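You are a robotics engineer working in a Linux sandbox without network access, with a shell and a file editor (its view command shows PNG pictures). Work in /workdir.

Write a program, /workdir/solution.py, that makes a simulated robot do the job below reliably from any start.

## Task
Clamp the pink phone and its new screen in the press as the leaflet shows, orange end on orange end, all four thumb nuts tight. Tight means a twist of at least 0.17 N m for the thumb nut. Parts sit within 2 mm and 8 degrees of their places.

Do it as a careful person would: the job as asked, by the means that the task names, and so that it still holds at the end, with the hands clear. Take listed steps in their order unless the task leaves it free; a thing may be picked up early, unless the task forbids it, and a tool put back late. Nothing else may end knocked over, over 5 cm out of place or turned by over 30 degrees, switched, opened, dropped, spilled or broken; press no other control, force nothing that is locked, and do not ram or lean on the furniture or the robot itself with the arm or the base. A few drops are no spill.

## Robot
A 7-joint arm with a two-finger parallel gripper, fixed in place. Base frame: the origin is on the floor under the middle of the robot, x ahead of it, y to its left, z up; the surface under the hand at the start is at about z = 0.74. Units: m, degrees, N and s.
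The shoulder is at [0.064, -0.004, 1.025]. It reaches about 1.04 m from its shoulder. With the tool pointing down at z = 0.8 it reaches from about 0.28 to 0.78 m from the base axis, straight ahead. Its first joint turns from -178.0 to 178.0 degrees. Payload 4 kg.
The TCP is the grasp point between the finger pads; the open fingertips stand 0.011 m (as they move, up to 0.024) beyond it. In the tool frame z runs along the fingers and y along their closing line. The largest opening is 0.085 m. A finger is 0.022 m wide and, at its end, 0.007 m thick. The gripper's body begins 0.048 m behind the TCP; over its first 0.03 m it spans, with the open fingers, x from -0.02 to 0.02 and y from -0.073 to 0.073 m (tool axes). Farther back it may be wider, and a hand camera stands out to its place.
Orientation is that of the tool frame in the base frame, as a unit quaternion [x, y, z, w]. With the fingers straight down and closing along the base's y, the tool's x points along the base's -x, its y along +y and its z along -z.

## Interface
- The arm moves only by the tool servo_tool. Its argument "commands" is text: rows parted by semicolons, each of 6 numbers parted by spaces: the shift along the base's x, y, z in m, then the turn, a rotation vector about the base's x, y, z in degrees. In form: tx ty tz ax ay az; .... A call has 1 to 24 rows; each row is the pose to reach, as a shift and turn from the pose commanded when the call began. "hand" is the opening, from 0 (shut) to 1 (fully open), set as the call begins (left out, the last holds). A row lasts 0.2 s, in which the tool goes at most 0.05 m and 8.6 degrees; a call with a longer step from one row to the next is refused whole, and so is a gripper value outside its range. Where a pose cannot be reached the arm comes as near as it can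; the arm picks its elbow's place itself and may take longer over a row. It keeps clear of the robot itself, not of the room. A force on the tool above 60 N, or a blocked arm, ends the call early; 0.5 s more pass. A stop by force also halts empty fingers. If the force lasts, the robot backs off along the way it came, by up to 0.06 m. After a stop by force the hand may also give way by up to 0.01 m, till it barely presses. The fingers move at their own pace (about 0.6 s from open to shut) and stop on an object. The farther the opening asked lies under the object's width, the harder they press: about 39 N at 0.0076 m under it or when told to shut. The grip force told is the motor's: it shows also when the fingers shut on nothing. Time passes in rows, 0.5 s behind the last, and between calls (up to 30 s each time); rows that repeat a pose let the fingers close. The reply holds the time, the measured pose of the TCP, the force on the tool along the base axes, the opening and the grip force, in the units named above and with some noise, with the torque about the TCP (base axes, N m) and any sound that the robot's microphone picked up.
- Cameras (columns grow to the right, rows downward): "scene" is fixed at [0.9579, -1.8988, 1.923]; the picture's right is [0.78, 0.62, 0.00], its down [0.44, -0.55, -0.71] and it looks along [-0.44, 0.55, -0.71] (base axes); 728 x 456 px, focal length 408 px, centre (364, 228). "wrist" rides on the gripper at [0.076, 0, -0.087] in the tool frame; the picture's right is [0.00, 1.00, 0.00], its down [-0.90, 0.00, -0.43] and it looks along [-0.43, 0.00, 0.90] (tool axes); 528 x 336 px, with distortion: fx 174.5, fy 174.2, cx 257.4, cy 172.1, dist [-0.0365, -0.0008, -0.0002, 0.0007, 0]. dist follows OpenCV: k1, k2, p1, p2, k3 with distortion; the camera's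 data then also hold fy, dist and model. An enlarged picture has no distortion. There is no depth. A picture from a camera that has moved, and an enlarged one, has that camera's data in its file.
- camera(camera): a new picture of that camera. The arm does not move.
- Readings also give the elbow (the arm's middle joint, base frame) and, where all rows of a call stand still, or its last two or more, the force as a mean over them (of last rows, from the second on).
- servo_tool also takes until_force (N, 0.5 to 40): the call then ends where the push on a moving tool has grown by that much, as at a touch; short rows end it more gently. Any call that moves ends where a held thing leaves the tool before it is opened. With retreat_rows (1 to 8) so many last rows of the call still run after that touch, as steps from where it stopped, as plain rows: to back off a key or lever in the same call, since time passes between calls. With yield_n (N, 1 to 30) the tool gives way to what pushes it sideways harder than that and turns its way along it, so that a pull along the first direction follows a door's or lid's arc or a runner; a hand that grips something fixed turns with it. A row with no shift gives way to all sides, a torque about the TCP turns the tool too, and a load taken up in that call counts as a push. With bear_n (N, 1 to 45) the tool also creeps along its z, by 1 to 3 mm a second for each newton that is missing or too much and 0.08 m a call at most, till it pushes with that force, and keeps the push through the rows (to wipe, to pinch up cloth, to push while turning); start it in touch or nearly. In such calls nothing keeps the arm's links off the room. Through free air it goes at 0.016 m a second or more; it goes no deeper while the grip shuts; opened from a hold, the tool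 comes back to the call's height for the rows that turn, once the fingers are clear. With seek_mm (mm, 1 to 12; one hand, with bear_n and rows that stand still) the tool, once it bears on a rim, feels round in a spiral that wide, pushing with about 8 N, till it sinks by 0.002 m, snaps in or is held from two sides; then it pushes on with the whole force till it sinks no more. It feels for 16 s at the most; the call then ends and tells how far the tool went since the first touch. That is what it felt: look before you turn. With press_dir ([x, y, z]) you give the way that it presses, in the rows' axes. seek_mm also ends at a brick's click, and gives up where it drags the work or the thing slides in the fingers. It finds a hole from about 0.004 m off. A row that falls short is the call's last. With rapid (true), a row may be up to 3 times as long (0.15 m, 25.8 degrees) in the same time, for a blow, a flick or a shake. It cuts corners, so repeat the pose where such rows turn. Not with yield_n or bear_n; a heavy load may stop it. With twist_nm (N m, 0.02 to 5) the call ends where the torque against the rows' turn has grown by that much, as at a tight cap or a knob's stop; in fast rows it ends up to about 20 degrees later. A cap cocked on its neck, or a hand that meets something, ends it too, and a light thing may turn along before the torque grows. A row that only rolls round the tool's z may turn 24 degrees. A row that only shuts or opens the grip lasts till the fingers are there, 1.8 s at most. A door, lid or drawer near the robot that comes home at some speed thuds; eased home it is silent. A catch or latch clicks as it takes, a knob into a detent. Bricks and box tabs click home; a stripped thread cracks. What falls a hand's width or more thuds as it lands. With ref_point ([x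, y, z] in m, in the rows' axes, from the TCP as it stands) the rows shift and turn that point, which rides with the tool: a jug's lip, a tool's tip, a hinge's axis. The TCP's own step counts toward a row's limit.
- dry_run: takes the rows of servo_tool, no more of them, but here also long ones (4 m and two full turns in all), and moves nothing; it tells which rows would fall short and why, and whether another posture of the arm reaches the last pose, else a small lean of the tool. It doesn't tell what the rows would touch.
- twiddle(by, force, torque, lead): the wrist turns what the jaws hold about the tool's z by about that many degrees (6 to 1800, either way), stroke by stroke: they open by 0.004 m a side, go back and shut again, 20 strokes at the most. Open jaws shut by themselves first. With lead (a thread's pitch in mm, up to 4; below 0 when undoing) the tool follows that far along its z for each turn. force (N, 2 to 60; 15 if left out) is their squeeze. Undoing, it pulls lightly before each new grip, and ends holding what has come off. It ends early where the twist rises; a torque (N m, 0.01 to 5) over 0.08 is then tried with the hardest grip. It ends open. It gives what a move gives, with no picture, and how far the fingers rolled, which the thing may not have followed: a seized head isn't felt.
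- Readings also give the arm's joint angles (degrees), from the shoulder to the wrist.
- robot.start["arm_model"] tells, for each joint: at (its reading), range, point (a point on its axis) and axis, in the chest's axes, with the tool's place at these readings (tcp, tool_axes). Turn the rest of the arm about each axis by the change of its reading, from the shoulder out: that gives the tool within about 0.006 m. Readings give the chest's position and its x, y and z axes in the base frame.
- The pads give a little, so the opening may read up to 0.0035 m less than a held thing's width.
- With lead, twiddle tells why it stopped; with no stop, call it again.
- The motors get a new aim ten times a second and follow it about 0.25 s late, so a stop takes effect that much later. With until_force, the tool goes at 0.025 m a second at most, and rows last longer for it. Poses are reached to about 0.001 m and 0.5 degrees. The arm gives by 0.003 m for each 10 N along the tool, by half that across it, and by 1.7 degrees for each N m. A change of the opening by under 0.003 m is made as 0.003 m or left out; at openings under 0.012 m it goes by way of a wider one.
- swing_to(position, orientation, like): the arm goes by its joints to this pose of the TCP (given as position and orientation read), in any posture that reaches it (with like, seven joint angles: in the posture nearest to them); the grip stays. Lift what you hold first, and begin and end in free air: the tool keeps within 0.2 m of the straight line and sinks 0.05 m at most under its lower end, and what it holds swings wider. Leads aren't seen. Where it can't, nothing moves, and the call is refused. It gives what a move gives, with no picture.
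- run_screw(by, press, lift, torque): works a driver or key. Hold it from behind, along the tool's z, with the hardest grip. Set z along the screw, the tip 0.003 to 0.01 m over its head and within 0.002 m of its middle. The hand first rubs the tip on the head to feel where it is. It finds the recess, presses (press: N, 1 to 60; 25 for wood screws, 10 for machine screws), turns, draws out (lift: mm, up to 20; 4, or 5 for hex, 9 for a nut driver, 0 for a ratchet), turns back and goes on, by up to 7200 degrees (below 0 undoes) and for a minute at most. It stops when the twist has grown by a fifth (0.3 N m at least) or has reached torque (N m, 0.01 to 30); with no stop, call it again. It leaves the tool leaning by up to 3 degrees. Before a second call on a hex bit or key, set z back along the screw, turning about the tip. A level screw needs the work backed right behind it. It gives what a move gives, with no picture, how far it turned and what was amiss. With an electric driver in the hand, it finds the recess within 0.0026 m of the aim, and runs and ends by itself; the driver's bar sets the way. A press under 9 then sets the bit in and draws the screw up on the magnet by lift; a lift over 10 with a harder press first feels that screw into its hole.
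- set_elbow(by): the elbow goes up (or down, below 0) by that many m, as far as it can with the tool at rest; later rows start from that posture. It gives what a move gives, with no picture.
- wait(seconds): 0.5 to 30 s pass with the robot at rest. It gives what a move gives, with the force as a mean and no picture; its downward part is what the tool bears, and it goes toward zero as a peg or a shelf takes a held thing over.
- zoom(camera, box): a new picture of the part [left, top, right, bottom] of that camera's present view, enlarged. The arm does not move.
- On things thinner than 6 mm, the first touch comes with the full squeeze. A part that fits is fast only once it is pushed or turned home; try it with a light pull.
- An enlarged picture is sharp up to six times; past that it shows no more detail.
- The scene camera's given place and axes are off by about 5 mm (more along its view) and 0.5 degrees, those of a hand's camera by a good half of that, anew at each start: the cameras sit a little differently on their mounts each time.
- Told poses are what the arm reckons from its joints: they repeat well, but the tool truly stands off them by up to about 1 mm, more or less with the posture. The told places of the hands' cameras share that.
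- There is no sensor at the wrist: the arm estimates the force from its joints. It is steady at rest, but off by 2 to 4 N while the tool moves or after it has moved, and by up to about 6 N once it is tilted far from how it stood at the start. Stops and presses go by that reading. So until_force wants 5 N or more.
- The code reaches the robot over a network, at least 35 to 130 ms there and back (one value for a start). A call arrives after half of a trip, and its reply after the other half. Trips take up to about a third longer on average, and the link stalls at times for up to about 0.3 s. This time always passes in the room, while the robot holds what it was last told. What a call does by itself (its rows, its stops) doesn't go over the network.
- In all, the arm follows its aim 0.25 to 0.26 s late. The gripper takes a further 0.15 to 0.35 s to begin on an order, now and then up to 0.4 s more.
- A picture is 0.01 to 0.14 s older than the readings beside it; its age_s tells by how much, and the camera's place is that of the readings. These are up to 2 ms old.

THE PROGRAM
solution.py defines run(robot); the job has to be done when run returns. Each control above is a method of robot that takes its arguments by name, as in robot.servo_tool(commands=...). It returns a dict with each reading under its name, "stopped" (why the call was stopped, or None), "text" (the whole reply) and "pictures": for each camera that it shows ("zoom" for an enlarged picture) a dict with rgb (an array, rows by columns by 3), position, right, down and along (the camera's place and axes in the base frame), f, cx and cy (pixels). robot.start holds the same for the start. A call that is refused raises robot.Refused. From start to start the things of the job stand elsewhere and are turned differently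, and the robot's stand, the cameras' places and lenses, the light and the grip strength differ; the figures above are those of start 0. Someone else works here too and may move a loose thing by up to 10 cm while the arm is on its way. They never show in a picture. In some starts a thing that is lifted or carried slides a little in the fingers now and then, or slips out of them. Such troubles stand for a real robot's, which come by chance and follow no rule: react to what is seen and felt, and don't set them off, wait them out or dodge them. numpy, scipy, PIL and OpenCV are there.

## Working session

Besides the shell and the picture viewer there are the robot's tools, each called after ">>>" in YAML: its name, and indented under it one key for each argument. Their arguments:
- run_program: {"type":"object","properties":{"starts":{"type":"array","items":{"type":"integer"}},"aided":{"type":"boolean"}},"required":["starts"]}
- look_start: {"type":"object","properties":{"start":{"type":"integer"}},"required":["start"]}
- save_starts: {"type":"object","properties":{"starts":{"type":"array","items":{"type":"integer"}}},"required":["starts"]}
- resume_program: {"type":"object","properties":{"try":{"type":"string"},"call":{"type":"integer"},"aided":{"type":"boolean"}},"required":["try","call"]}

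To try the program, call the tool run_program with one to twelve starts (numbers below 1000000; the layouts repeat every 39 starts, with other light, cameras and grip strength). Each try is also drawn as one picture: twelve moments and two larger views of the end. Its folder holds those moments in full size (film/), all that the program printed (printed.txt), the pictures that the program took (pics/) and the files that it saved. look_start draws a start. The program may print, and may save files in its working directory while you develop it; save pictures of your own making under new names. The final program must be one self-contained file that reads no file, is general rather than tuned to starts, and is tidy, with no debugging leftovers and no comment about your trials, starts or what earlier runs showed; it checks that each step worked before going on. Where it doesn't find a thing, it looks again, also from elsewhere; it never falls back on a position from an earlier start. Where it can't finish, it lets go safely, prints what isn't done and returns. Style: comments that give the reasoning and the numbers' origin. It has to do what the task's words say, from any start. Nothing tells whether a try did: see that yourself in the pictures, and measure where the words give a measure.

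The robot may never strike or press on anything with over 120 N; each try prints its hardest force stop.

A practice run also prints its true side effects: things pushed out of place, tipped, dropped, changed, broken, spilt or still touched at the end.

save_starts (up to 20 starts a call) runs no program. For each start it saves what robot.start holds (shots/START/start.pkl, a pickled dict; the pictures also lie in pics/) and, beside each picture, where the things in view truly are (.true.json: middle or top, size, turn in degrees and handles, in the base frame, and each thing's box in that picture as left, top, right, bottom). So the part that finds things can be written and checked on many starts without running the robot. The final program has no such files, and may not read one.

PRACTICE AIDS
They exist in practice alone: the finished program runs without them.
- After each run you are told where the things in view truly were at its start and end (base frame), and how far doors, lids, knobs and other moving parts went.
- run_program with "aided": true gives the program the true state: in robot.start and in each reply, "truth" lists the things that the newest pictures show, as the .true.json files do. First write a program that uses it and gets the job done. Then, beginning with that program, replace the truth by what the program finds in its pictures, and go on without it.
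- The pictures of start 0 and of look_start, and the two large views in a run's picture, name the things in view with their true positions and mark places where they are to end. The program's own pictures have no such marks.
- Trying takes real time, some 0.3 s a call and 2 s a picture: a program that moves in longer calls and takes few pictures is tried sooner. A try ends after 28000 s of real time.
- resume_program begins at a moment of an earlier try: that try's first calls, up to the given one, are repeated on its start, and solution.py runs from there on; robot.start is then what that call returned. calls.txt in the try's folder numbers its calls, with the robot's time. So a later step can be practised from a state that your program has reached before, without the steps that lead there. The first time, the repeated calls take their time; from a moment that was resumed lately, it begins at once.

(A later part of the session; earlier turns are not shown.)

View /workdir/out/m0.png

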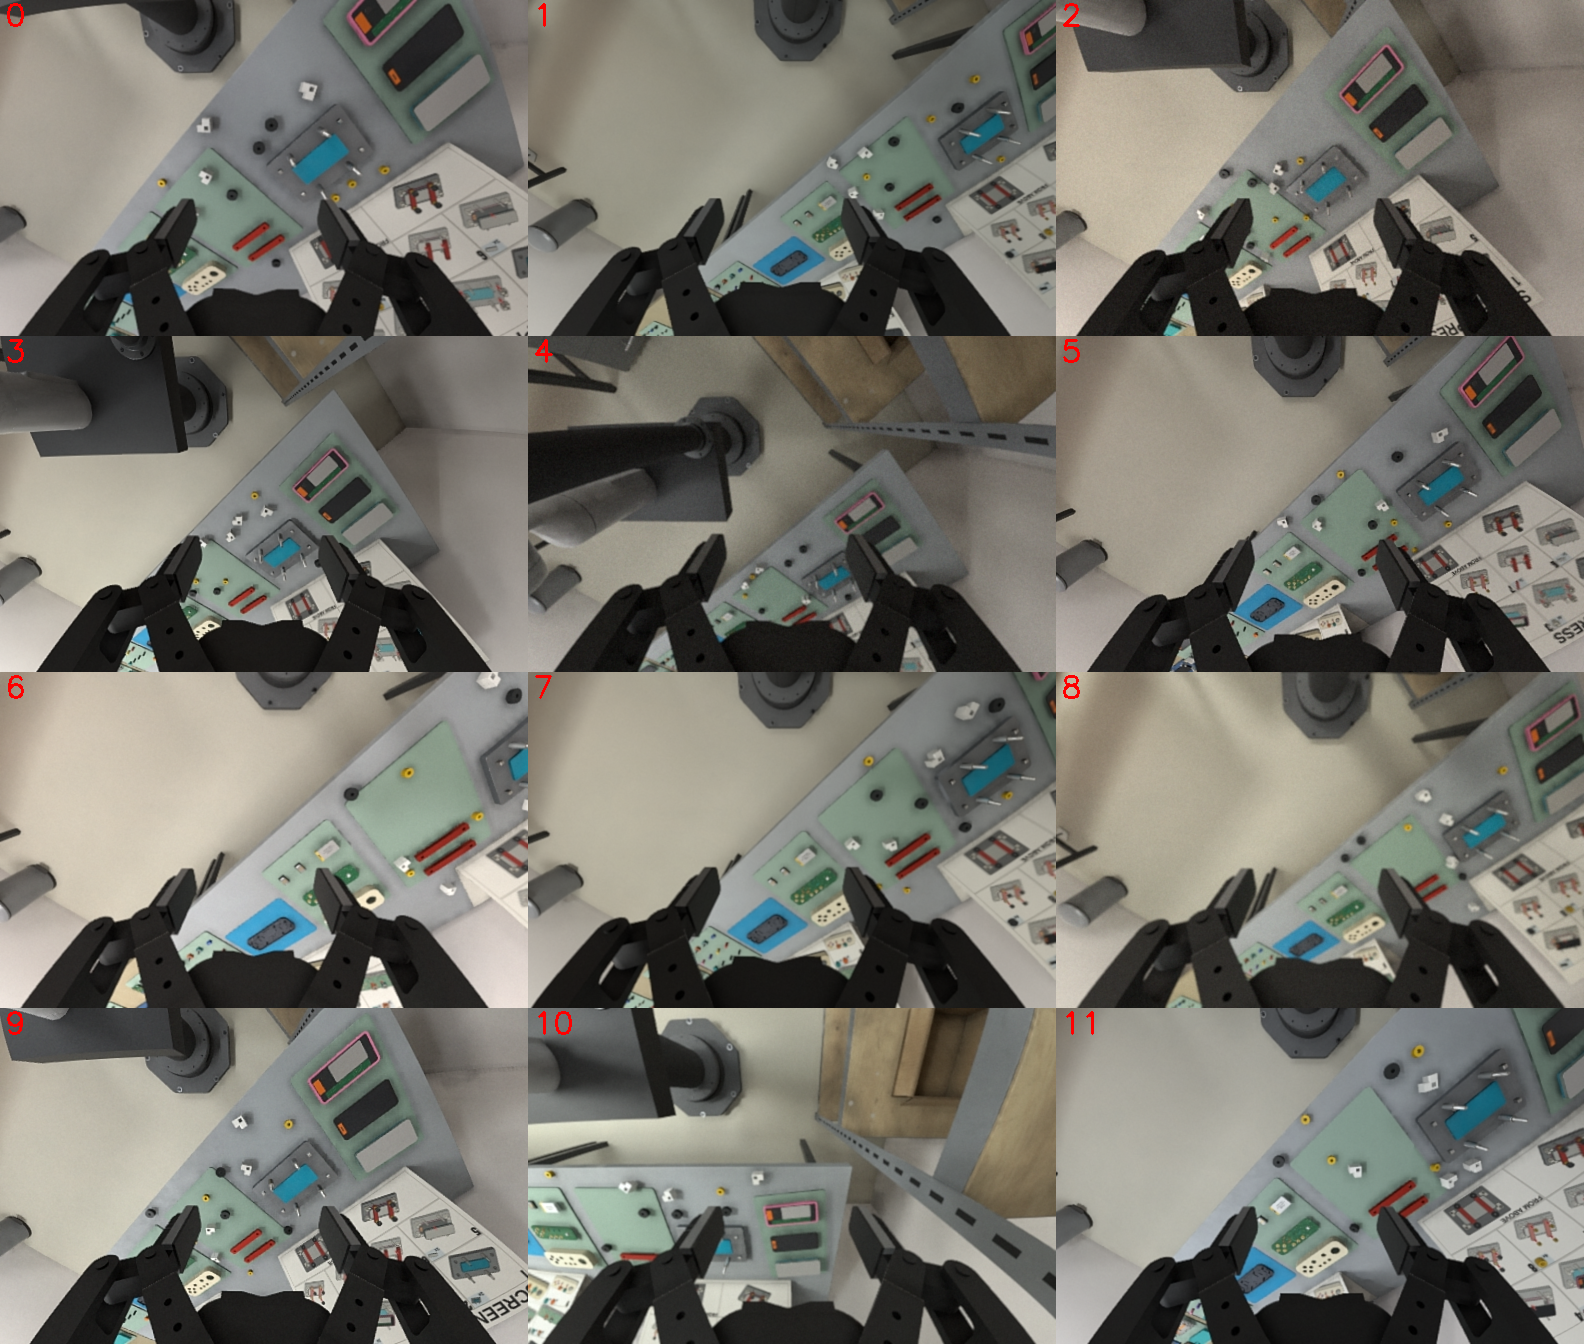

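View /workdir/out/m1.png

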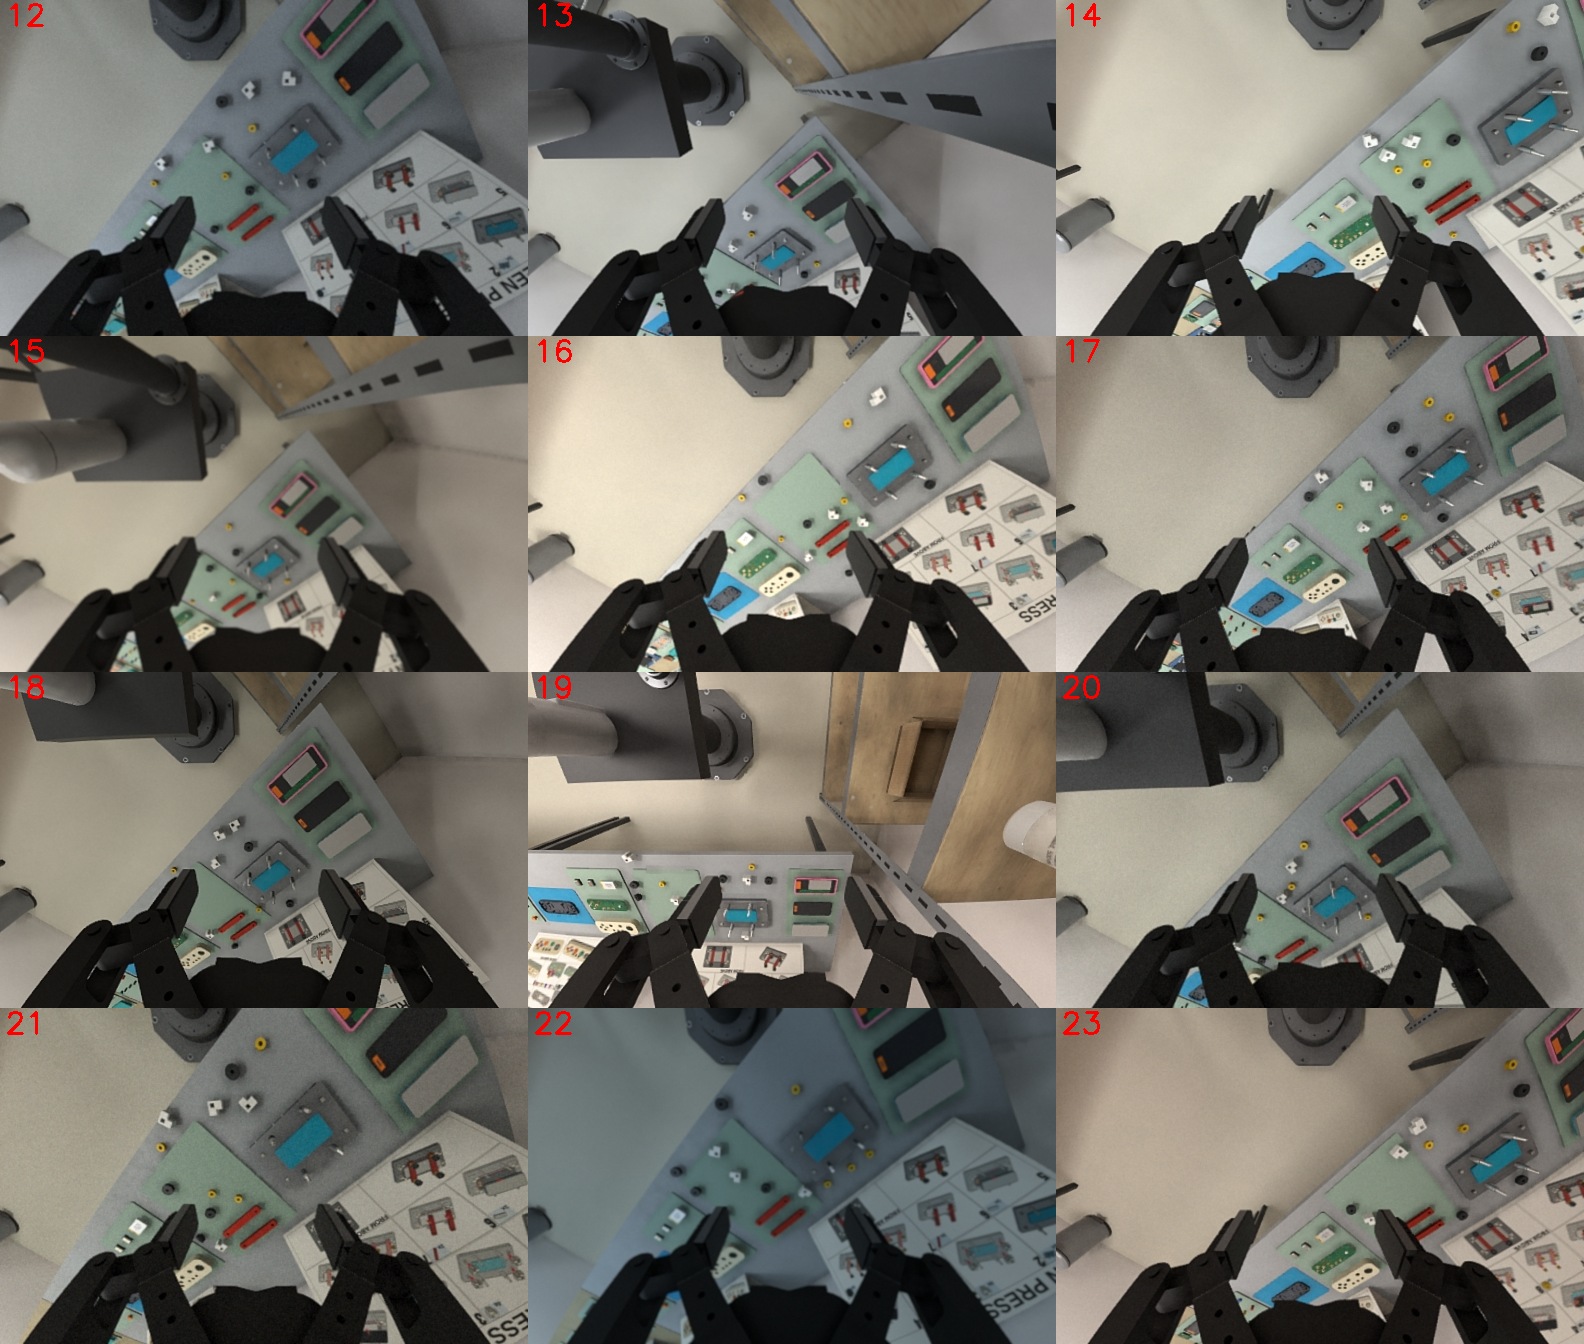

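```bash
cd /workdir; cat > tools/truthplot.py <<'E'
import json,numpy as np,collections
allp=collections.defaultdict(list)
for s in range(39):
    th={}
    for c in ['scene','wrist']:
        for t in json.load(open(f'shots/{s}/pics/000_{c}.true.json'))['things']:
            th[(t['name'],tuple(t['centre']))]=t
    cnt=collections.Counter(k[0] for k in th)
    big=[(t['name'][:9],t['centre'][:2],t['yaw'],t['foot_top_z'][0]) for t in th.values() if t['name'] in('open pink phone','new glass screen','pressure plate','clamp bar')]
    print(s,list(cnt.values()),big)
    for t in th.values(): allp[t['name']].append(t['centre'][:2]+t['foot_top_z']+t['size']+[t['tilt']])
for k,v in allp.items():
    v=np.array(v);print(k,len(v),v.min(0),v.max(0))
E
python3 tools/truthplot.py; python3 -c "import matplotlib" ; pip list 2>/dev/null
```

```text
0 [3, 1, 1, 1, 2, 4, 4] [('open pink', [0.183, 0.532], -42.0, 0.752), ('new glass', [0.247, 0.603], -42.0, 0.752), ('pressure ', [0.311, 0.673], -42.0, 0.752), ('clamp bar', [0.638, 0.326], -45.0, 0.752), ('clamp bar', [0.677, 0.364], -45.0, 0.752)]
1 [4, 1, 1, 1, 2, 4, 3] [('open pink', [0.23, 0.492], -48.0, 0.752), ('new glass', [0.301, 0.555], -48.0, 0.752), ('pressure ', [0.372, 0.618], -48.0, 0.752), ('clamp bar', [0.656, 0.306], -45.0, 0.752), ('clamp bar', [0.695, 0.345], -45.0, 0.752)]
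2 [4, 1, 1, 1, 2, 1, 3, 1, 1] [('open pink', [0.195, 0.475], -43.0, 0.752), ('new glass', [0.26, 0.545], -43.0, 0.752), ('pressure ', [0.325, 0.614], -43.0, 0.752), ('clamp bar', [0.621, 0.27], -45.0, 0.752), ('clamp bar', [0.66, 0.309], -45.0, 0.752)]
3 [4, 1, 1, 1, 2, 1, 3, 1, 1, 1] [('open pink', [0.215, 0.538], -41.0, 0.752), ('new glass', [0.278, 0.609], -41.0, 0.752), ('pressure ', [0.341, 0.681], -41.0, 0.752), ('clamp bar', [0.621, 0.341], -45.0, 0.752), ('clamp bar', [0.66, 0.38], -45.0, 0.752)]
4 [3, 1, 1, 1, 2, 4, 1] [('open pink', [0.129, 0.572], -45.0, 0.752), ('new glass', [0.197, 0.639], -45.0, 0.752), ('pressure ', [0.264, 0.706], -45.0, 0.752), ('clamp bar', [0.55, 0.412], -45.0, 0.752), ('clamp bar', [0.589, 0.451], -45.0, 0.752)]
5 [4, 1, 1, 1, 2, 3, 4] [('open pink', [0.272, 0.431], -39.0, 0.752), ('new glass', [0.331, 0.505], -39.0, 0.752), ('pressure ', [0.39, 0.58], -39.0, 0.752), ('clamp bar', [0.691, 0.27], -45.0, 0.752), ('clamp bar', [0.73, 0.309], -45.0, 0.752)]
6 [4, 1, 1, 2, 3, 3, 1, 1] [('open pink', [0.172, 0.451], -44.0, 0.752), ('new glass', [0.238, 0.52], -44.0, 0.752), ('clamp bar', [0.621, 0.27], -45.0, 0.752), ('clamp bar', [0.66, 0.309], -45.0, 0.752)]
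7 [4, 1, 1, 1, 2, 3, 4] [('open pink', [0.169, 0.491], -38.0, 0.752), ('new glass', [0.227, 0.566], -38.0, 0.752), ('pressure ', [0.286, 0.641], -38.0, 0.752), ('clamp bar', [0.585, 0.306], -45.0, 0.752), ('clamp bar', [0.624, 0.345], -45.0, 0.752)]
8 [4, 1, 1, 1, 2, 2, 3, 1] [('open pink', [0.253, 0.465], -49.0, 0.752), ('new glass', [0.325, 0.527], -49.0, 0.752), ('pressure ', [0.397, 0.589], -49.0, 0.752), ('clamp bar', [0.691, 0.27], -45.0, 0.752), ('clamp bar', [0.73, 0.309], -45.0, 0.752)]
9 [4, 1, 1, 1, 2, 2, 4, 1] [('open pink', [0.197, 0.53], -49.0, 0.752), ('new glass', [0.269, 0.592], -49.0, 0.752), ('pressure ', [0.341, 0.655], -49.0, 0.752), ('clamp bar', [0.621, 0.341], -45.0, 0.752), ('clamp bar', [0.66, 0.38], -45.0, 0.752)]
10 [4, 1, 1, 1, 2, 2, 4, 1] [('open pink', [0.379, 0.477], -83.0, 0.752), ('new glass', [0.473, 0.488], -83.0, 0.752), ('pressure ', [0.567, 0.499], -83.0, 0.752), ('clamp bar', [0.53, 0.052], -90.0, 0.752), ('clamp bar', [0.585, 0.052], -90.0, 0.752)]
11 [4, 1, 1, 1, 2, 4, 3] [('open pink', [0.205, 0.397], -46.0, 0.752), ('new glass', [0.273, 0.463], -46.0, 0.752), ('pressure ', [0.34, 0.53], -46.0, 0.752), ('clamp bar', [0.621, 0.199], -45.0, 0.752), ('clamp bar', [0.66, 0.238], -45.0, 0.752)]
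12 [4, 1, 1, 1, 2, 3, 4] [('open pink', [0.258, 0.446], -42.0, 0.752), ('new glass', [0.322, 0.517], -42.0, 0.752), ('pressure ', [0.386, 0.587], -42.0, 0.752), ('clamp bar', [0.691, 0.27], -45.0, 0.752), ('clamp bar', [0.73, 0.309], -45.0, 0.752)]
13 [3, 1, 1, 1, 2, 1, 2, 1, 1] [('open pink', [0.204, 0.491], -48.0, 0.752), ('new glass', [0.275, 0.554], -48.0, 0.752), ('pressure ', [0.345, 0.618], -48.0, 0.752), ('clamp bar', [0.647, 0.303], -44.0, 0.752), ('clamp bar', [0.686, 0.342], -44.0, 0.752)]
14 [4, 1, 1, 1, 2, 4, 3] [('open pink', [0.208, 0.427], -46.0, 0.752), ('new glass', [0.277, 0.492], -46.0, 0.752), ('pressure ', [0.346, 0.558], -46.0, 0.752), ('clamp bar', [0.656, 0.235], -45.0, 0.752), ('clamp bar', [0.695, 0.274], -45.0, 0.752)]
15 [1, 1, 1, 1, 2, 3, 1, 1] [('open pink', [0.202, 0.45], -39.0, 0.752), ('new glass', [0.261, 0.524], -39.0, 0.752), ('pressure ', [0.321, 0.599], -39.0, 0.752), ('clamp bar', [0.621, 0.27], -45.0, 0.752), ('clamp bar', [0.66, 0.309], -45.0, 0.752)]
16 [4, 1, 1, 1, 2, 3, 4] [('open pink', [0.235, 0.425], -42.0, 0.752), ('new glass', [0.298, 0.496], -42.0, 0.752), ('pressure ', [0.361, 0.567], -42.0, 0.752), ('clamp bar', [0.656, 0.235], -45.0, 0.752), ('clamp bar', [0.695, 0.274], -45.0, 0.752)]
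17 [4, 1, 1, 1, 2, 4, 3] [('open pink', [0.239, 0.507], -51.0, 0.752), ('new glass', [0.313, 0.567], -51.0, 0.752), ('pressure ', [0.387, 0.626], -51.0, 0.752), ('clamp bar', [0.656, 0.306], -45.0, 0.752), ('clamp bar', [0.695, 0.345], -45.0, 0.752)]
18 [4, 1, 1, 1, 2, 1, 3, 1, 1, 1] [('open pink', [0.246, 0.438], -47.0, 0.752), ('new glass', [0.315, 0.503], -47.0, 0.752), ('pressure ', [0.384, 0.569], -47.0, 0.752), ('clamp bar', [0.691, 0.27], -45.0, 0.752), ('clamp bar', [0.73, 0.309], -45.0, 0.752)]
19 [4, 1, 1, 1, 2, 1, 4, 1] [('open pink', [0.461, 0.505], -91.0, 0.752), ('new glass', [0.556, 0.503], -91.0, 0.752), ('pressure ', [0.651, 0.501], -91.0, 0.752), ('clamp bar', [0.63, 0.052], -90.0, 0.752), ('clamp bar', [0.685, 0.052], -90.0, 0.752)]
20 [4, 1, 1, 1, 2, 4, 1, 1, 1] [('open pink', [0.203, 0.527], -49.0, 0.752), ('new glass', [0.275, 0.59], -49.0, 0.752), ('pressure ', [0.347, 0.652], -49.0, 0.752), ('clamp bar', [0.621, 0.341], -45.0, 0.752), ('clamp bar', [0.66, 0.38], -45.0, 0.752)]
21 [4, 1, 1, 1, 2, 4, 3] [('open pink', [0.237, 0.429], -40.0, 0.752), ('new glass', [0.298, 0.502], -40.0, 0.752), ('pressure ', [0.358, 0.575], -40.0, 0.752), ('clamp bar', [0.656, 0.235], -45.0, 0.752), ('clamp bar', [0.695, 0.274], -45.0, 0.752)]
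22 [3, 1, 1, 1, 2, 4, 4] [('open pink', [0.226, 0.432], -54.0, 0.752), ('new glass', [0.302, 0.488], -54.0, 0.752), ('pressure ', [0.379, 0.544], -54.0, 0.752), ('clamp bar', [0.656, 0.235], -45.0, 0.752), ('clamp bar', [0.695, 0.274], -45.0, 0.752)]
23 [3, 1, 1, 1, 2, 3, 4, 1] [('open pink', [0.251, 0.463], -43.0, 0.752), ('new glass', [0.317, 0.532], -43.0, 0.752), ('pressure ', [0.382, 0.6], -43.0, 0.752), ('clamp bar', [0.671, 0.243], -44.0, 0.752), ('clamp bar', [0.71, 0.282], -44.0, 0.752)]
24 [4, 1, 1, 1, 2, 4, 3] [('open pink', [0.197, 0.445], -45.0, 0.752), ('new glass', [0.264, 0.512], -45.0, 0.752), ('pressure ', [0.331, 0.579], -45.0, 0.752), ('clamp bar', [0.621, 0.27], -45.0, 0.752), ('clamp bar', [0.66, 0.309], -45.0, 0.752)]
25 [2, 1, 1, 1, 2, 3, 1, 1, 1] [('open pink', [0.283, 0.45], -36.0, 0.752), ('new glass', [0.339, 0.527], -36.0, 0.752), ('pressure ', [0.395, 0.603], -36.0, 0.752), ('clamp bar', [0.691, 0.27], -45.0, 0.752), ('clamp bar', [0.73, 0.309], -45.0, 0.752)]
26 [4, 1, 1, 1, 2, 4, 3] [('open pink', [0.259, 0.458], -46.0, 0.752), ('new glass', [0.327, 0.525], -46.0, 0.752), ('pressure ', [0.395, 0.591], -46.0, 0.752), ('clamp bar', [0.692, 0.27], -45.0, 0.752), ('clamp bar', [0.73, 0.309], -45.0, 0.752)]
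27 [3, 1, 1, 1, 2, 2, 1, 1] [('open pink', [0.173, 0.408], -47.0, 0.752), ('new glass', [0.242, 0.473], -47.0, 0.752), ('pressure ', [0.311, 0.539], -47.0, 0.752), ('clamp bar', [0.585, 0.235], -45.0, 0.752), ('clamp bar', [0.624, 0.274], -45.0, 0.752)]
28 [4, 1, 1, 1, 2, 4, 3] [('open pink', [0.236, 0.419], -50.0, 0.752), ('new glass', [0.309, 0.479], -50.0, 0.752), ('pressure ', [0.382, 0.54], -50.0, 0.752), ('clamp bar', [0.656, 0.235], -45.0, 0.752), ('clamp bar', [0.695, 0.274], -45.0, 0.752)]
29 [4, 1, 1, 1, 2, 4, 3] [('open pink', [0.218, 0.419], -49.0, 0.752), ('new glass', [0.289, 0.482], -49.0, 0.752), ('pressure ', [0.361, 0.544], -49.0, 0.752), ('clamp bar', [0.656, 0.241], -46.0, 0.752), ('clamp bar', [0.695, 0.279], -46.0, 0.752)]
30 [4, 1, 1, 1, 2, 4, 3] [('open pink', [0.212, 0.455], -45.0, 0.752), ('new glass', [0.28, 0.522], -45.0, 0.752), ('pressure ', [0.347, 0.589], -45.0, 0.752), ('clamp bar', [0.634, 0.263], -44.0, 0.752), ('clamp bar', [0.672, 0.302], -44.0, 0.752)]
31 [2, 1, 1, 1, 2, 2, 3, 1, 1, 1] [('open pink', [0.213, 0.52], -44.0, 0.752), ('new glass', [0.279, 0.589], -44.0, 0.752), ('pressure ', [0.344, 0.658], -44.0, 0.752), ('clamp bar', [0.621, 0.341], -45.0, 0.752), ('clamp bar', [0.66, 0.38], -45.0, 0.752)]
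32 [4, 1, 1, 1, 2, 4, 3] [('open pink', [0.145, 0.464], -44.0, 0.752), ('new glass', [0.212, 0.531], -44.0, 0.752), ('pressure ', [0.278, 0.599], -44.0, 0.752), ('clamp bar', [0.55, 0.27], -45.0, 0.752), ('clamp bar', [0.589, 0.309], -45.0, 0.752)]
33 [4, 1, 1, 1, 2, 3, 1, 1, 1] [('open pink', [-0.026, 0.677], -54.0, 0.752), ('new glass', [0.051, 0.733], -54.0, 0.752), ('pressure ', [0.128, 0.789], -54.0, 0.752), ('clamp bar', [0.409, 0.482], -45.0, 0.752), ('clamp bar', [0.447, 0.521], -45.0, 0.752)]
34 [4, 1, 1, 1, 2, 2, 4, 1] [('open pink', [0.208, 0.371], -46.0, 0.752), ('new glass', [0.277, 0.437], -46.0, 0.752), ('pressure ', [0.345, 0.502], -46.0, 0.752), ('clamp bar', [0.623, 0.2], -46.0, 0.752), ('clamp bar', [0.662, 0.239], -46.0, 0.752)]
35 [3, 1, 1, 1, 2, 1, 2, 1, 1, 1] [('open pink', [0.235, 0.429], -47.0, 0.752), ('new glass', [0.304, 0.495], -47.0, 0.752), ('pressure ', [0.373, 0.56], -47.0, 0.752), ('clamp bar', [0.656, 0.235], -45.0, 0.752), ('clamp bar', [0.695, 0.274], -45.0, 0.752)]
36 [4, 1, 1, 1, 2, 3, 4] [('open pink', [0.208, 0.389], -45.0, 0.752), ('new glass', [0.275, 0.456], -45.0, 0.752), ('pressure ', [0.342, 0.524], -45.0, 0.752), ('clamp bar', [0.621, 0.2], -45.0, 0.752), ('clamp bar', [0.66, 0.239], -45.0, 0.752)]
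37 [4, 1, 1, 1, 2, 3, 1, 1, 1] [('open pink', [0.242, 0.499], -51.0, 0.752), ('new glass', [0.315, 0.559], -51.0, 0.752), ('pressure ', [0.389, 0.619], -51.0, 0.752), ('clamp bar', [0.656, 0.306], -45.0, 0.752), ('clamp bar', [0.695, 0.345], -45.0, 0.752)]
38 [4, 1, 1, 1, 2, 1, 3, 1, 1, 1] [('open pink', [0.181, 0.451], -41.0, 0.752), ('new glass', [0.243, 0.522], -41.0, 0.752), ('pressure ', [0.306, 0.594], -41.0, 0.752), ('clamp bar', [0.629, 0.266], -44.0, 0.752), ('clamp bar', [0.667, 0.305], -44.0, 0.752)]
corner block 142 [ 0.055 -0.033  0.738  0.759  0.023  0.023  0.019  0.   ] [7.84e-01 5.33e-01 7.45e-01 7.68e-01 2.30e-02 2.30e-02 1.90e-02 2.40e+01]
open pink phone 39 [-0.026  0.371  0.752  0.759  0.124  0.058  0.007  0.   ] [0.461 0.677 0.752 0.759 0.124 0.058 0.007 0.   ]
new glass screen 39 [0.051 0.437 0.752 0.755 0.124 0.058 0.003 0.   ] [0.556 0.733 0.752 0.755 0.124 0.058 0.003 0.   ]
pressure plate 38 [0.128 0.499 0.752 0.762 0.124 0.058 0.01  0.   ] [0.651 0.789 0.752 0.762 0.124 0.058 0.01  0.   ]
clamp bar 78 [0.409 0.052 0.752 0.76  0.116 0.018 0.008 0.   ] [0.73  0.521 0.752 0.76  0.116 0.018 0.008 0.   ]
spring buffer 94 [ 0.249 -0.094  0.738  0.75   0.016  0.016  0.01   0.   ] [7.89e-01 6.07e-01 7.45e-01 7.59e-01 1.60e-02 1.60e-02 1.00e-02 3.70e+01]
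thumb nut 125 [ 0.139 -0.061  0.735  0.754  0.024  0.024  0.014  0.   ] [8.42e-01 6.03e-01 7.45e-01 7.65e-01 2.40e-02 2.40e-02 1.40e-02 3.60e+01]
screen press base 11 [0.222 0.357 0.74  0.803 0.172 0.124 0.063 0.   ] [0.505 0.605 0.74  0.803 0.172 0.124 0.063 0.   ]
screen parts board 15 [0.051 0.437 0.74  0.752 0.17  0.29  0.012 0.   ] [0.473 0.733 0.74  0.752 0.17  0.29  0.012 0.   ]
board cleaner bottle 12 [-0.398  0.433  0.948  1.12   0.074  0.074  0.172  0.   ] [0.2   0.763 0.948 1.12  0.074 0.074 0.172 0.   ]
small battery 3 [0.636 0.021 0.752 0.76  0.044 0.028 0.008 0.   ] [0.707 0.021 0.752 0.76  0.044 0.028 0.008 0.   ]
rumble motor 1 [ 0.686 -0.028  0.745  0.754  0.016  0.024  0.009  0.   ] [ 0.686 -0.028  0.745  0.754  0.016  0.024  0.009  0.   ]
boxed screen 1 [-0.335  0.348  0.972  0.996  0.1    0.19   0.024  0.   ] [-0.335  0.348  0.972  0.996  0.1    0.19   0.024  0.   ]Traceback (most recent call last):
  File "<string>", line 1, in <module>
    import matplotlib
ModuleNotFoundError: No module named 'matplotlib'
```

```bash
cd /workdir; cat > lib0.py <<'E'
import numpy as np, cv2, time
from scipy.spatial.transform import Rotation as Rot
def down(yaw):
    return Rot.from_euler('z',yaw,degrees=True)*Rot.from_quat([0,1,0,0])
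class Arm:
    def __init__(s,robot):
        s.r=robot; s.last=robot.start
        s.p=np.array(robot.start['position'],float); s.R=Rot.from_quat(robot.start['orientation'])
    def go(s,p,R=None,step=0.045,ang=8.0,hold=0,**kw):
        R=s.R if R is None else R
        p=np.array(p,float)
        while True:
            d=p-s.p; rv=(R*s.R.inv()).as_rotvec(degrees=True)
            n=max(1,int(np.ceil(max(np.linalg.norm(d)/step,np.linalg.norm(rv)/ang))))
            m=min(n,24-hold)
            rows=[np.r_[d,rv]*(i+1)/n for i in range(m)]
            rows+= [rows[-1]]*hold
            o=s.r.servo_tool(commands=';'.join(' '.join('%.5f'%v for v in r) for r in rows),**kw)
            s.last=o
            s.p=s.p+rows[-1][:3]; s.R=Rot.from_rotvec(rows[-1][3:],degrees=True)*s.R
            if o['stopped']:
                print('stopped',o['stopped']); s.p=np.array(o['position']); s.R=Rot.from_quat(o['orientation']); return o
            if m==n: return o
E
cat lib0.py > solution.py; cat >> solution.py <<'E'
def run(robot):
    a=Arm(robot)
    u=np.array([.707,.707,0])
    o=a.go([0.40,0.43,1.0],down(45))
    print(o['text'], o.keys(), o['pictures'].keys())
    o=robot.camera(camera='wrist'); print(o['text'])
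    # camera pitched forward to see the leaflet
    R=Rot.from_rotvec(np.array([.707,-.707,0])*np.radians(45))*down(45)
    o=a.go([0.42,0.45,1.0],R)
    print(o['text'])
    o=robot.camera(camera='wrist')
    o=robot.zoom(camera='wrist',box=[130,0,400,200]); print(o['text'],{k:(v if k!='rgb' else v.shape) for k,v in o['pictures']['zoom'].items()})
    o=robot.zoom(camera='scene',box=[560,40,680,130])
E
```

```text
(no output)
```

>>> run_program:
  starts: [0]
  aided: true

```text
start 0: the program ran to its end; ended at 4 s after 6 calls; force stops 0; side effects: none; picture: runs/004_start0/film.png
truly, at the start (base frame, m): corner block middle [0.369, 0.246, 0.749], turned -1.0 degrees; corner block middle [0.471, 0.237, 0.754], turned 59.0 degrees; corner block middle [0.313, 0.425, 0.749], turned 78.0 degrees; open pink phone middle [0.183, 0.532, 0.755], turned -42.0 degrees; new glass screen middle [0.247, 0.603, 0.753], turned -42.0 degrees; pressure plate middle [0.311, 0.673, 0.757], turned -42.0 degrees; clamp bar middle [0.638, 0.326, 0.756], turned -45.0 degrees; clamp bar middle [0.677, 0.364, 0.756], turned -45.0 degrees; spring buffer middle [0.459, 0.607, 0.745], turned -111.0 degrees; spring buffer middle [0.492, 0.545, 0.745], turned -46.0 degrees; spring buffer middle [0.493, 0.136, 0.745], turned 149.0 degrees; spring buffer middle [0.529, 0.516, 0.745], turned -103.0 degrees; thumb nut middle [0.369, 0.367, 0.747], turned 30.0 degrees; thumb nut middle [0.517, 0.288, 0.752], turned -63.0 degrees; thumb nut middle [0.413, 0.345, 0.747], turned -140.0 degrees; thumb nut middle [0.743, 0.395, 0.747], turned 108.0 degrees
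truly, at the end (base frame, m): open pink phone middle [0.183, 0.532, 0.755], turned -42.0 degrees; new glass screen middle [0.247, 0.603, 0.753], turned -42.0 degrees; pressure plate middle [0.311, 0.673, 0.757], turned -42.0 degrees; clamp bar middle [0.638, 0.326, 0.756], turned -45.0 degrees; clamp bar middle [0.677, 0.364, 0.756], turned -45.0 degrees; spring buffer middle [0.459, 0.607, 0.745], turned -111.0 degrees; spring buffer middle [0.492, 0.545, 0.745], turned -46.0 degrees; spring buffer middle [0.529, 0.516, 0.745], turned -103.0 degrees; thumb nut middle [0.517, 0.288, 0.752], turned -63.0 degrees; thumb nut middle [0.743, 0.395, 0.747], turned 108.0 degrees; screen press base middle [0.435, 0.463, 0.772], turned -45.0 degrees; press leaflet middle [0.614, 0.643, 0.873], turned -45.0 degrees; screen parts board middle [0.247, 0.603, 0.746], turned -42.0 degrees; clamp parts board middle [0.592, 0.28, 0.746], turned -45.0 degrees
time_s: 1.8
position: [0.4001, 0.4299, 1.0003]
orientation: [-0.385, 0.923, -0.001, -0.002]
contact_force: [0.0, -1.1, 0.4]
ft_torque: [0.09, -0.13, -0.14]
grip_width: 0.0851
gripper_force: 0.0
joint angles: [41.9, 36.4, -18.8, 65.6, 11.1, 79.9, 166.0]
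elbow: [0.2479, 0.161, 1.3649]
joints allow a turn about the tool's z of: [360.0, -10.0]
chest position: [-0.0001, 0.0, 1.0247]
chest axes: [[1.0, 0.0, 0.0], [0.0, 1.0, 0.0], [0.0, 0.0, 1.0]] dict_keys(['stopped', 'text', 'time_s', 'position', 'orientation', 'contact_force', 'ft_torque', 'grip_width', 'gripper_force', 'joint angles', 'elbow', "joints allow a turn about the tool's z of", 'chest position', 'chest axes', 'truth', 'pictures']) dict_keys([])
taken
time_s: 4.0
position: [0.4195, 0.4506, 1.0]
orientation: [-0.353, 0.853, 0.148, 0.355]
contact_force: [1.0, 0.9, -0.3]
ft_torque: [-0.06, 0.26, 0.31]
grip_width: 0.0851
gripper_force: 0.0
joint angles: [64.2, 17.1, 11.3, 114.7, 42.5, 5.2, 129.3]
elbow: [0.119, 0.1101, 1.4271]
joints allow a turn about the tool's z of: [310.0, -70.0]
chest position: [-0.0001, 0.0, 1.0247]
chest axes: [[1.0, 0.0, 0.0], [0.0, 1.0, 0.0], [0.0, 0.0, 1.0]]
1.56 times; it has an f, cx and cy of its own {'position': array([0.3381, 0.3695, 1.0076]), 'right': array([-7.064e-01,  7.079e-01, -7.000e-04]), 'down': array([0.2355, 0.2359, 0.9428]), 'along': array([ 0.6676,  0.6658, -0.3334]), 'f': 272.9, 'cx': 250.9, 'cy': 289.7, 'age_s': 0.052, 'rgb': (335, 528, 3)}
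```

```bash
cd /workdir; ls -R runs/004_start0; cat runs/004_start0/calls.txt; cat runs/004_start0/pics/*true.json | head -c 3000
```

```text
runs/004_start0:
calls.txt
film
film.png
pics
printed.txt
solution.py

runs/004_start0/film:
00_0s.png
01_0s.png
02_0s.png
03_0s.png
04_0s.png
05_0s.png
06_4s.png
07_4s.png
08_4s.png
09_4s.png
10_4s.png
11_4s.png

runs/004_start0/pics:
000_scene.json
000_scene.png
000_wrist.json
000_wrist.png
002_wrist.json
002_wrist.png
004_wrist.json
004_wrist.png
005_zoom.json
005_zoom.png
006_zoom.json
006_zoom.png
1 1.8 s servo_tool
2 1.8 s camera
3 4.0 s servo_tool
4 4.0 s camera
5 4.0 s zoom
6 4.1 s zoomcat: 'runs/004_start0/pics/*true.json': No such file or directory
```

View /workdir/runs/004_start0/film.png

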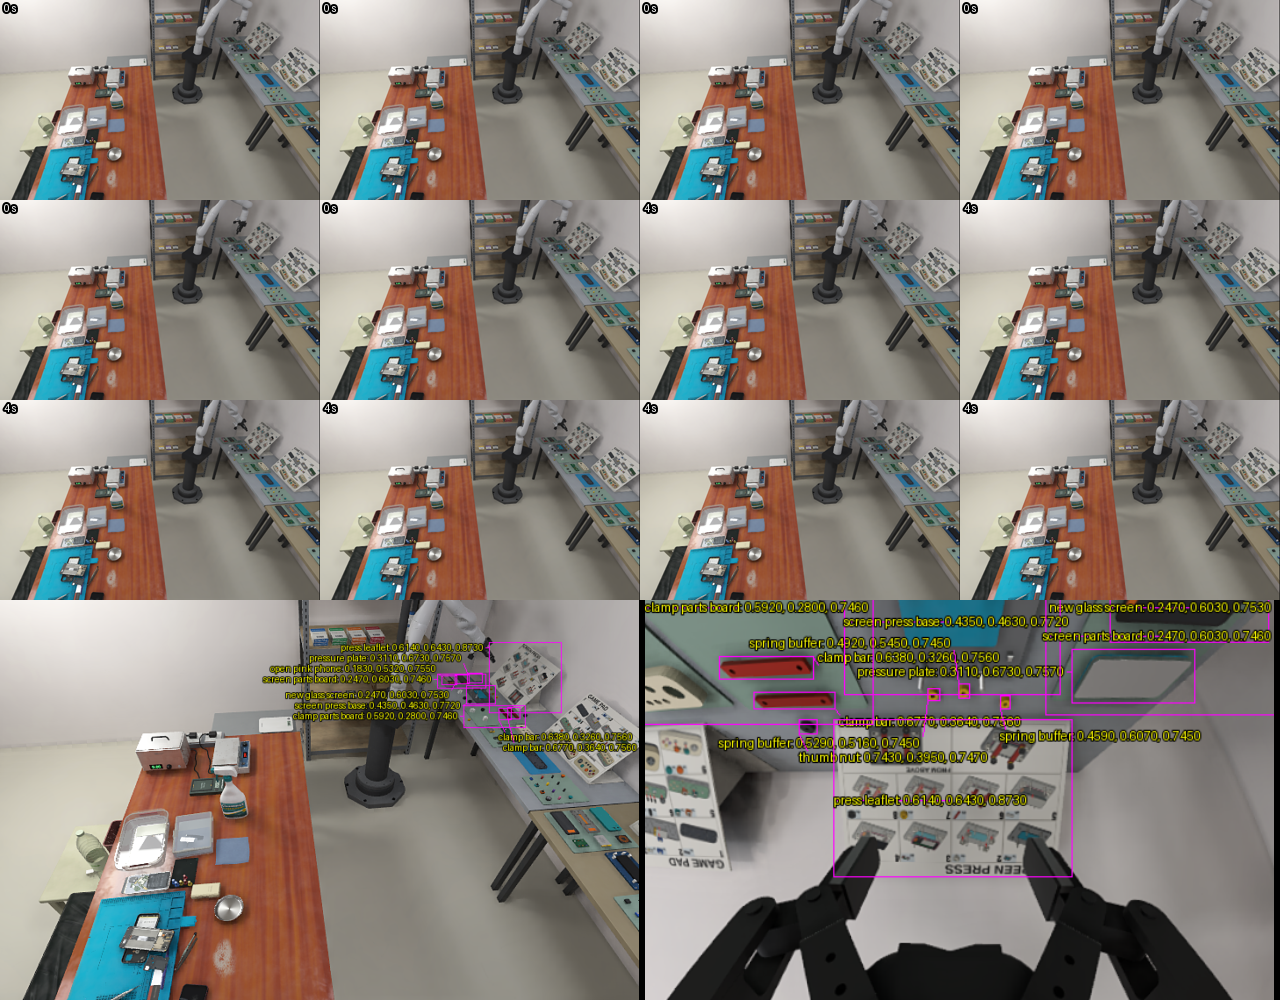

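```bash
cd /workdir; cat lib0.py > solution.py; cat >> solution.py <<'E'
def run(robot):
    a=Arm(robot)
    o=a.go([0.40,0.43,1.0],down(45))
    R=Rot.from_rotvec(np.array([.707,-.707,0])*np.radians(55))*down(45)
    o=a.go([0.45,0.48,1.0],R)
    o=robot.camera(camera='wrist')
    print(o['truth'])
    for t in o['truth']:
        if t['name']=='press leaflet': b=t['box']
    l,t,r,bb=b
    l-=8;r+=8
    for j in range(3):
      for i in range(3):
        robot.zoom(camera='wrist',box=[int(l+(r-l)*i/3),int(t+(bb-t)*j/3),int(l+(r-l)*(i+1)/3),int(t+(bb-t)*(j+1)/3)])
E
```

```text
(no output)
```

>>> run_program:
  starts: [0]
  aided: true

```text
start 0: the program crashed; ended at 4 s after 3 calls; force stops 0; side effects: none; picture: runs/005_start0/film.png
truly, at the start (base frame, m): corner block middle [0.369, 0.246, 0.749], turned -1.0 degrees; corner block middle [0.471, 0.237, 0.754], turned 59.0 degrees; corner block middle [0.313, 0.425, 0.749], turned 78.0 degrees; open pink phone middle [0.183, 0.532, 0.755], turned -42.0 degrees; new glass screen middle [0.247, 0.603, 0.753], turned -42.0 degrees; pressure plate middle [0.311, 0.673, 0.757], turned -42.0 degrees; clamp bar middle [0.638, 0.326, 0.756], turned -45.0 degrees; clamp bar middle [0.677, 0.364, 0.756], turned -45.0 degrees; spring buffer middle [0.459, 0.607, 0.745], turned -111.0 degrees; spring buffer middle [0.492, 0.545, 0.745], turned -46.0 degrees; spring buffer middle [0.493, 0.136, 0.745], turned 149.0 degrees; spring buffer middle [0.529, 0.516, 0.745], turned -103.0 degrees; thumb nut middle [0.369, 0.367, 0.747], turned 30.0 degrees; thumb nut middle [0.517, 0.288, 0.752], turned -63.0 degrees; thumb nut middle [0.413, 0.345, 0.747], turned -140.0 degrees; thumb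 nut middle [0.743, 0.395, 0.747], turned 108.0 degrees
truly, at the end (base frame, m): open pink phone middle [0.183, 0.532, 0.755], turned -42.0 degrees; new glass screen middle [0.247, 0.603, 0.753], turned -42.0 degrees; pressure plate middle [0.311, 0.673, 0.757], turned -42.0 degrees; clamp bar middle [0.638, 0.326, 0.756], turned -45.0 degrees; clamp bar middle [0.677, 0.364, 0.756], turned -45.0 degrees; spring buffer middle [0.459, 0.607, 0.745], turned -111.0 degrees; spring buffer middle [0.492, 0.545, 0.745], turned -46.0 degrees; spring buffer middle [0.529, 0.516, 0.745], turned -103.0 degrees; thumb nut middle [0.743, 0.395, 0.747], turned 108.0 degrees; screen press base middle [0.435, 0.463, 0.772], turned -45.0 degrees; press leaflet middle [0.614, 0.643, 0.873], turned -45.0 degrees; screen parts board middle [0.247, 0.603, 0.746], turned -42.0 degrees; clamp parts board middle [0.592, 0.28, 0.746], turned -45.0 degrees
[{'name': 'open pink phone', 'centre': [0.183, 0.532, 0.755], 'size': [0.124, 0.058, 0.007], 'yaw': -42.0, 'tilt': 0, 'foot_top_z': [0.752, 0.759]}, {'name': 'new glass screen', 'centre': [0.247, 0.603, 0.753], 'size': [0.124, 0.058, 0.003], 'yaw': -42.0, 'tilt': 0, 'foot_top_z': [0.752, 0.755]}, {'name': 'pressure plate', 'centre': [0.311, 0.673, 0.757], 'size': [0.124, 0.058, 0.01], 'yaw': -42.0, 'tilt': 0, 'foot_top_z': [0.752, 0.762]}, {'name': 'clamp bar', 'centre': [0.638, 0.326, 0.756], 'size': [0.116, 0.018, 0.008], 'yaw': -45.0, 'tilt': 0, 'foot_top_z': [0.752, 0.76]}, {'name': 'clamp bar', 'centre': [0.677, 0.364, 0.756], 'size': [0.116, 0.018, 0.008], 'yaw': -45.0, 'tilt': 0, 'foot_top_z': [0.752, 0.76]}, {'name': 'spring buffer', 'centre': [0.459, 0.607, 0.745], 'size': [0.016, 0.016, 0.01], 'yaw': -111.0, 'tilt': 0, 'foot_top_z':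 [0.74, 0.75]}, {'name': 'spring buffer', 'centre': [0.492, 0.545, 0.745], 'size': [0.016, 0.016, 0.01], 'yaw': -46.0, 'tilt': 0, 'foot_top_z': [0.74, 0.75]}, {'name': 'spring buffer', 'centre': [0.529, 0.516, 0.745], 'size': [0.016, 0.016, 0.01], 'yaw': -103.0, 'tilt': 0, 'foot_top_z': [0.74, 0.75]}, {'name': 'thumb nut', 'centre': [0.743, 0.395, 0.747], 'size': [0.024, 0.024, 0.014], 'yaw': 108.0, 'tilt': 0, 'foot_top_z': [0.74, 0.754]}, {'name': 'screen press base', 'centre': [0.435, 0.463, 0.772], 'size': [0.172, 0.124, 0.063], 'yaw': -45.0, 'tilt': 0, 'foot_top_z': [0.74, 0.803]}, {'name': 'press leaflet', 'centre': [0.614, 0.643, 0.873], 'size': [0.42, 0.193, 0.265], 'yaw': -45.0, 'tilt': 0, 'foot_top_z': [0.74, 1.005]}, {'name': 'screen parts board', 'centre': [0.247, 0.603, 0.746], 'size': [0.17, 0.29, 0.012], 'yaw': -42.0, 'tilt': 0, 'foot_top_z': [0.74, 0.752]}, {'name': 'clamp parts board', 'centre': [0.592, 0.28, 0.746], 'size': [0.21, 0.3, 0.012], 'yaw': -45.0, 'tilt': 0, 'foot_top_z': [0.74, 0.752]}]
Traceback (most recent call last):
  File "solution.py", line 32, in run
    if t['name']=='press leaflet': b=t['box']
                                     ~^^^^^^^
KeyError: 'box'
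```

```bash
cd /workdir; cat lib0.py > solution.py; cat >> solution.py <<'E'
def proj(pic,P):
    d=np.array(P)-pic['position']; z=d@pic['along']
    return pic['f']*(d@pic['right'])/z+pic['cx'], pic['f']*(d@pic['down'])/z+pic['cy']
def run(robot):
    a=Arm(robot)
    o=a.go([0.40,0.43,1.0],down(45))
    R=Rot.from_rotvec(np.array([.707,-.707,0])*np.radians(55))*down(45)
    o=a.go([0.45,0.48,1.02],R)
    o=robot.camera(camera='wrist'); pic=o['pictures']['wrist']
    c=np.array([.614,.643,.873]); u=np.array([.707,.707,0]); w=np.array([.707,-.707,0]); up=u*.19+np.array([0,0,.265])
    for j,sv in enumerate([.28,-.02,-.33]):
      for i,sw in enumerate([-.1,.1]):
        x,y=proj(pic,c+up*sv+w*sw); x2,_=proj(pic,c+up*sv+w*(sw+.115)); h=abs(x2-x)
        robot.zoom(camera='wrist',box=[int(x-h),int(y-h*.62),int(x+h),int(y+h*.62)])
    # close look at the press
    o=a.go([0.40,0.43,0.98],down(45))
    o=a.go([0.435,0.463,0.88],down(45))
    o=robot.camera(camera='wrist'); pic=o['pictures']['wrist']
    x,y=proj(pic,[.435,.463,.755])
    robot.zoom(camera='wrist',box=[int(x-110),int(y-70),int(x+110),int(y+70)])
E
```

```text
(no output)
```

>>> run_program:
  starts: [0]

```text
start 0: the program ran to its end; ended at 9 s after 13 calls; force stops 0; side effects: none; picture: runs/006_start0/film.png
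truly, at the start (base frame, m): corner block middle [0.369, 0.246, 0.749], turned -1.0 degrees; corner block middle [0.471, 0.237, 0.754], turned 59.0 degrees; corner block middle [0.313, 0.425, 0.749], turned 78.0 degrees; open pink phone middle [0.183, 0.532, 0.755], turned -42.0 degrees; new glass screen middle [0.247, 0.603, 0.753], turned -42.0 degrees; pressure plate middle [0.311, 0.673, 0.757], turned -42.0 degrees; clamp bar middle [0.638, 0.326, 0.756], turned -45.0 degrees; clamp bar middle [0.677, 0.364, 0.756], turned -45.0 degrees; spring buffer middle [0.459, 0.607, 0.745], turned -111.0 degrees; spring buffer middle [0.492, 0.545, 0.745], turned -46.0 degrees; spring buffer middle [0.493, 0.136, 0.745], turned 149.0 degrees; spring buffer middle [0.529, 0.516, 0.745], turned -103.0 degrees; thumb nut middle [0.369, 0.367, 0.747], turned 30.0 degrees; thumb nut middle [0.517, 0.288, 0.752], turned -63.0 degrees; thumb nut middle [0.413, 0.345, 0.747], turned -140.0 degrees; thumb nut middle [0.743, 0.395, 0.747], turned 108.0 degrees
truly, at the end (base frame, m): corner block middle [0.369, 0.246, 0.749], turned -1.0 degrees; corner block middle [0.471, 0.237, 0.754], turned 59.0 degrees; corner block middle [0.313, 0.425, 0.749], turned 78.0 degrees; corner block middle [0.565, 0.196, 0.754], turned -41.0 degrees; open pink phone middle [0.183, 0.532, 0.755], turned -42.0 degrees; new glass screen middle [0.247, 0.603, 0.753], turned -42.0 degrees; pressure plate middle [0.311, 0.673, 0.757], turned -42.0 degrees; clamp bar middle [0.638, 0.326, 0.756], turned -45.0 degrees; clamp bar middle [0.677, 0.364, 0.756], turned -45.0 degrees; spring buffer middle [0.459, 0.607, 0.745], turned -111.0 degrees; spring buffer middle [0.492, 0.545, 0.745],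 turned -46.0 degrees; spring buffer middle [0.493, 0.136, 0.745], turned 149.0 degrees; spring buffer middle [0.529, 0.516, 0.745], turned -103.0 degrees; thumb nut middle [0.369, 0.367, 0.747], turned 30.0 degrees; thumb nut middle [0.517, 0.288, 0.752], turned -63.0 degrees; thumb nut middle [0.413, 0.345, 0.747], turned -140.0 degrees
```

```bash
cd /workdir; ls runs/006_start0/pics/*.png; python3 -c "
import cv2,numpy as np
ims=[cv2.resize(cv2.imread(f'runs/006_start0/pics/{i:03d}_zoom.png')[::-1,::-1],(792,504),interpolation=cv2.INTER_CUBIC) for i in range(4,10)]
cv2.imwrite('out/leaf.png',np.vstack([np.hstack(ims[i:i+2]) for i in (0,2,4)]))
"
```

```text
runs/006_start0/pics/000_scene.png
runs/006_start0/pics/000_wrist.png
runs/006_start0/pics/003_wrist.png
runs/006_start0/pics/004_zoom.png
runs/006_start0/pics/005_zoom.png
runs/006_start0/pics/006_zoom.png
runs/006_start0/pics/007_zoom.png
runs/006_start0/pics/008_zoom.png
runs/006_start0/pics/009_zoom.png
runs/006_start0/pics/013_wrist.png
runs/006_start0/pics/014_zoom.png
```

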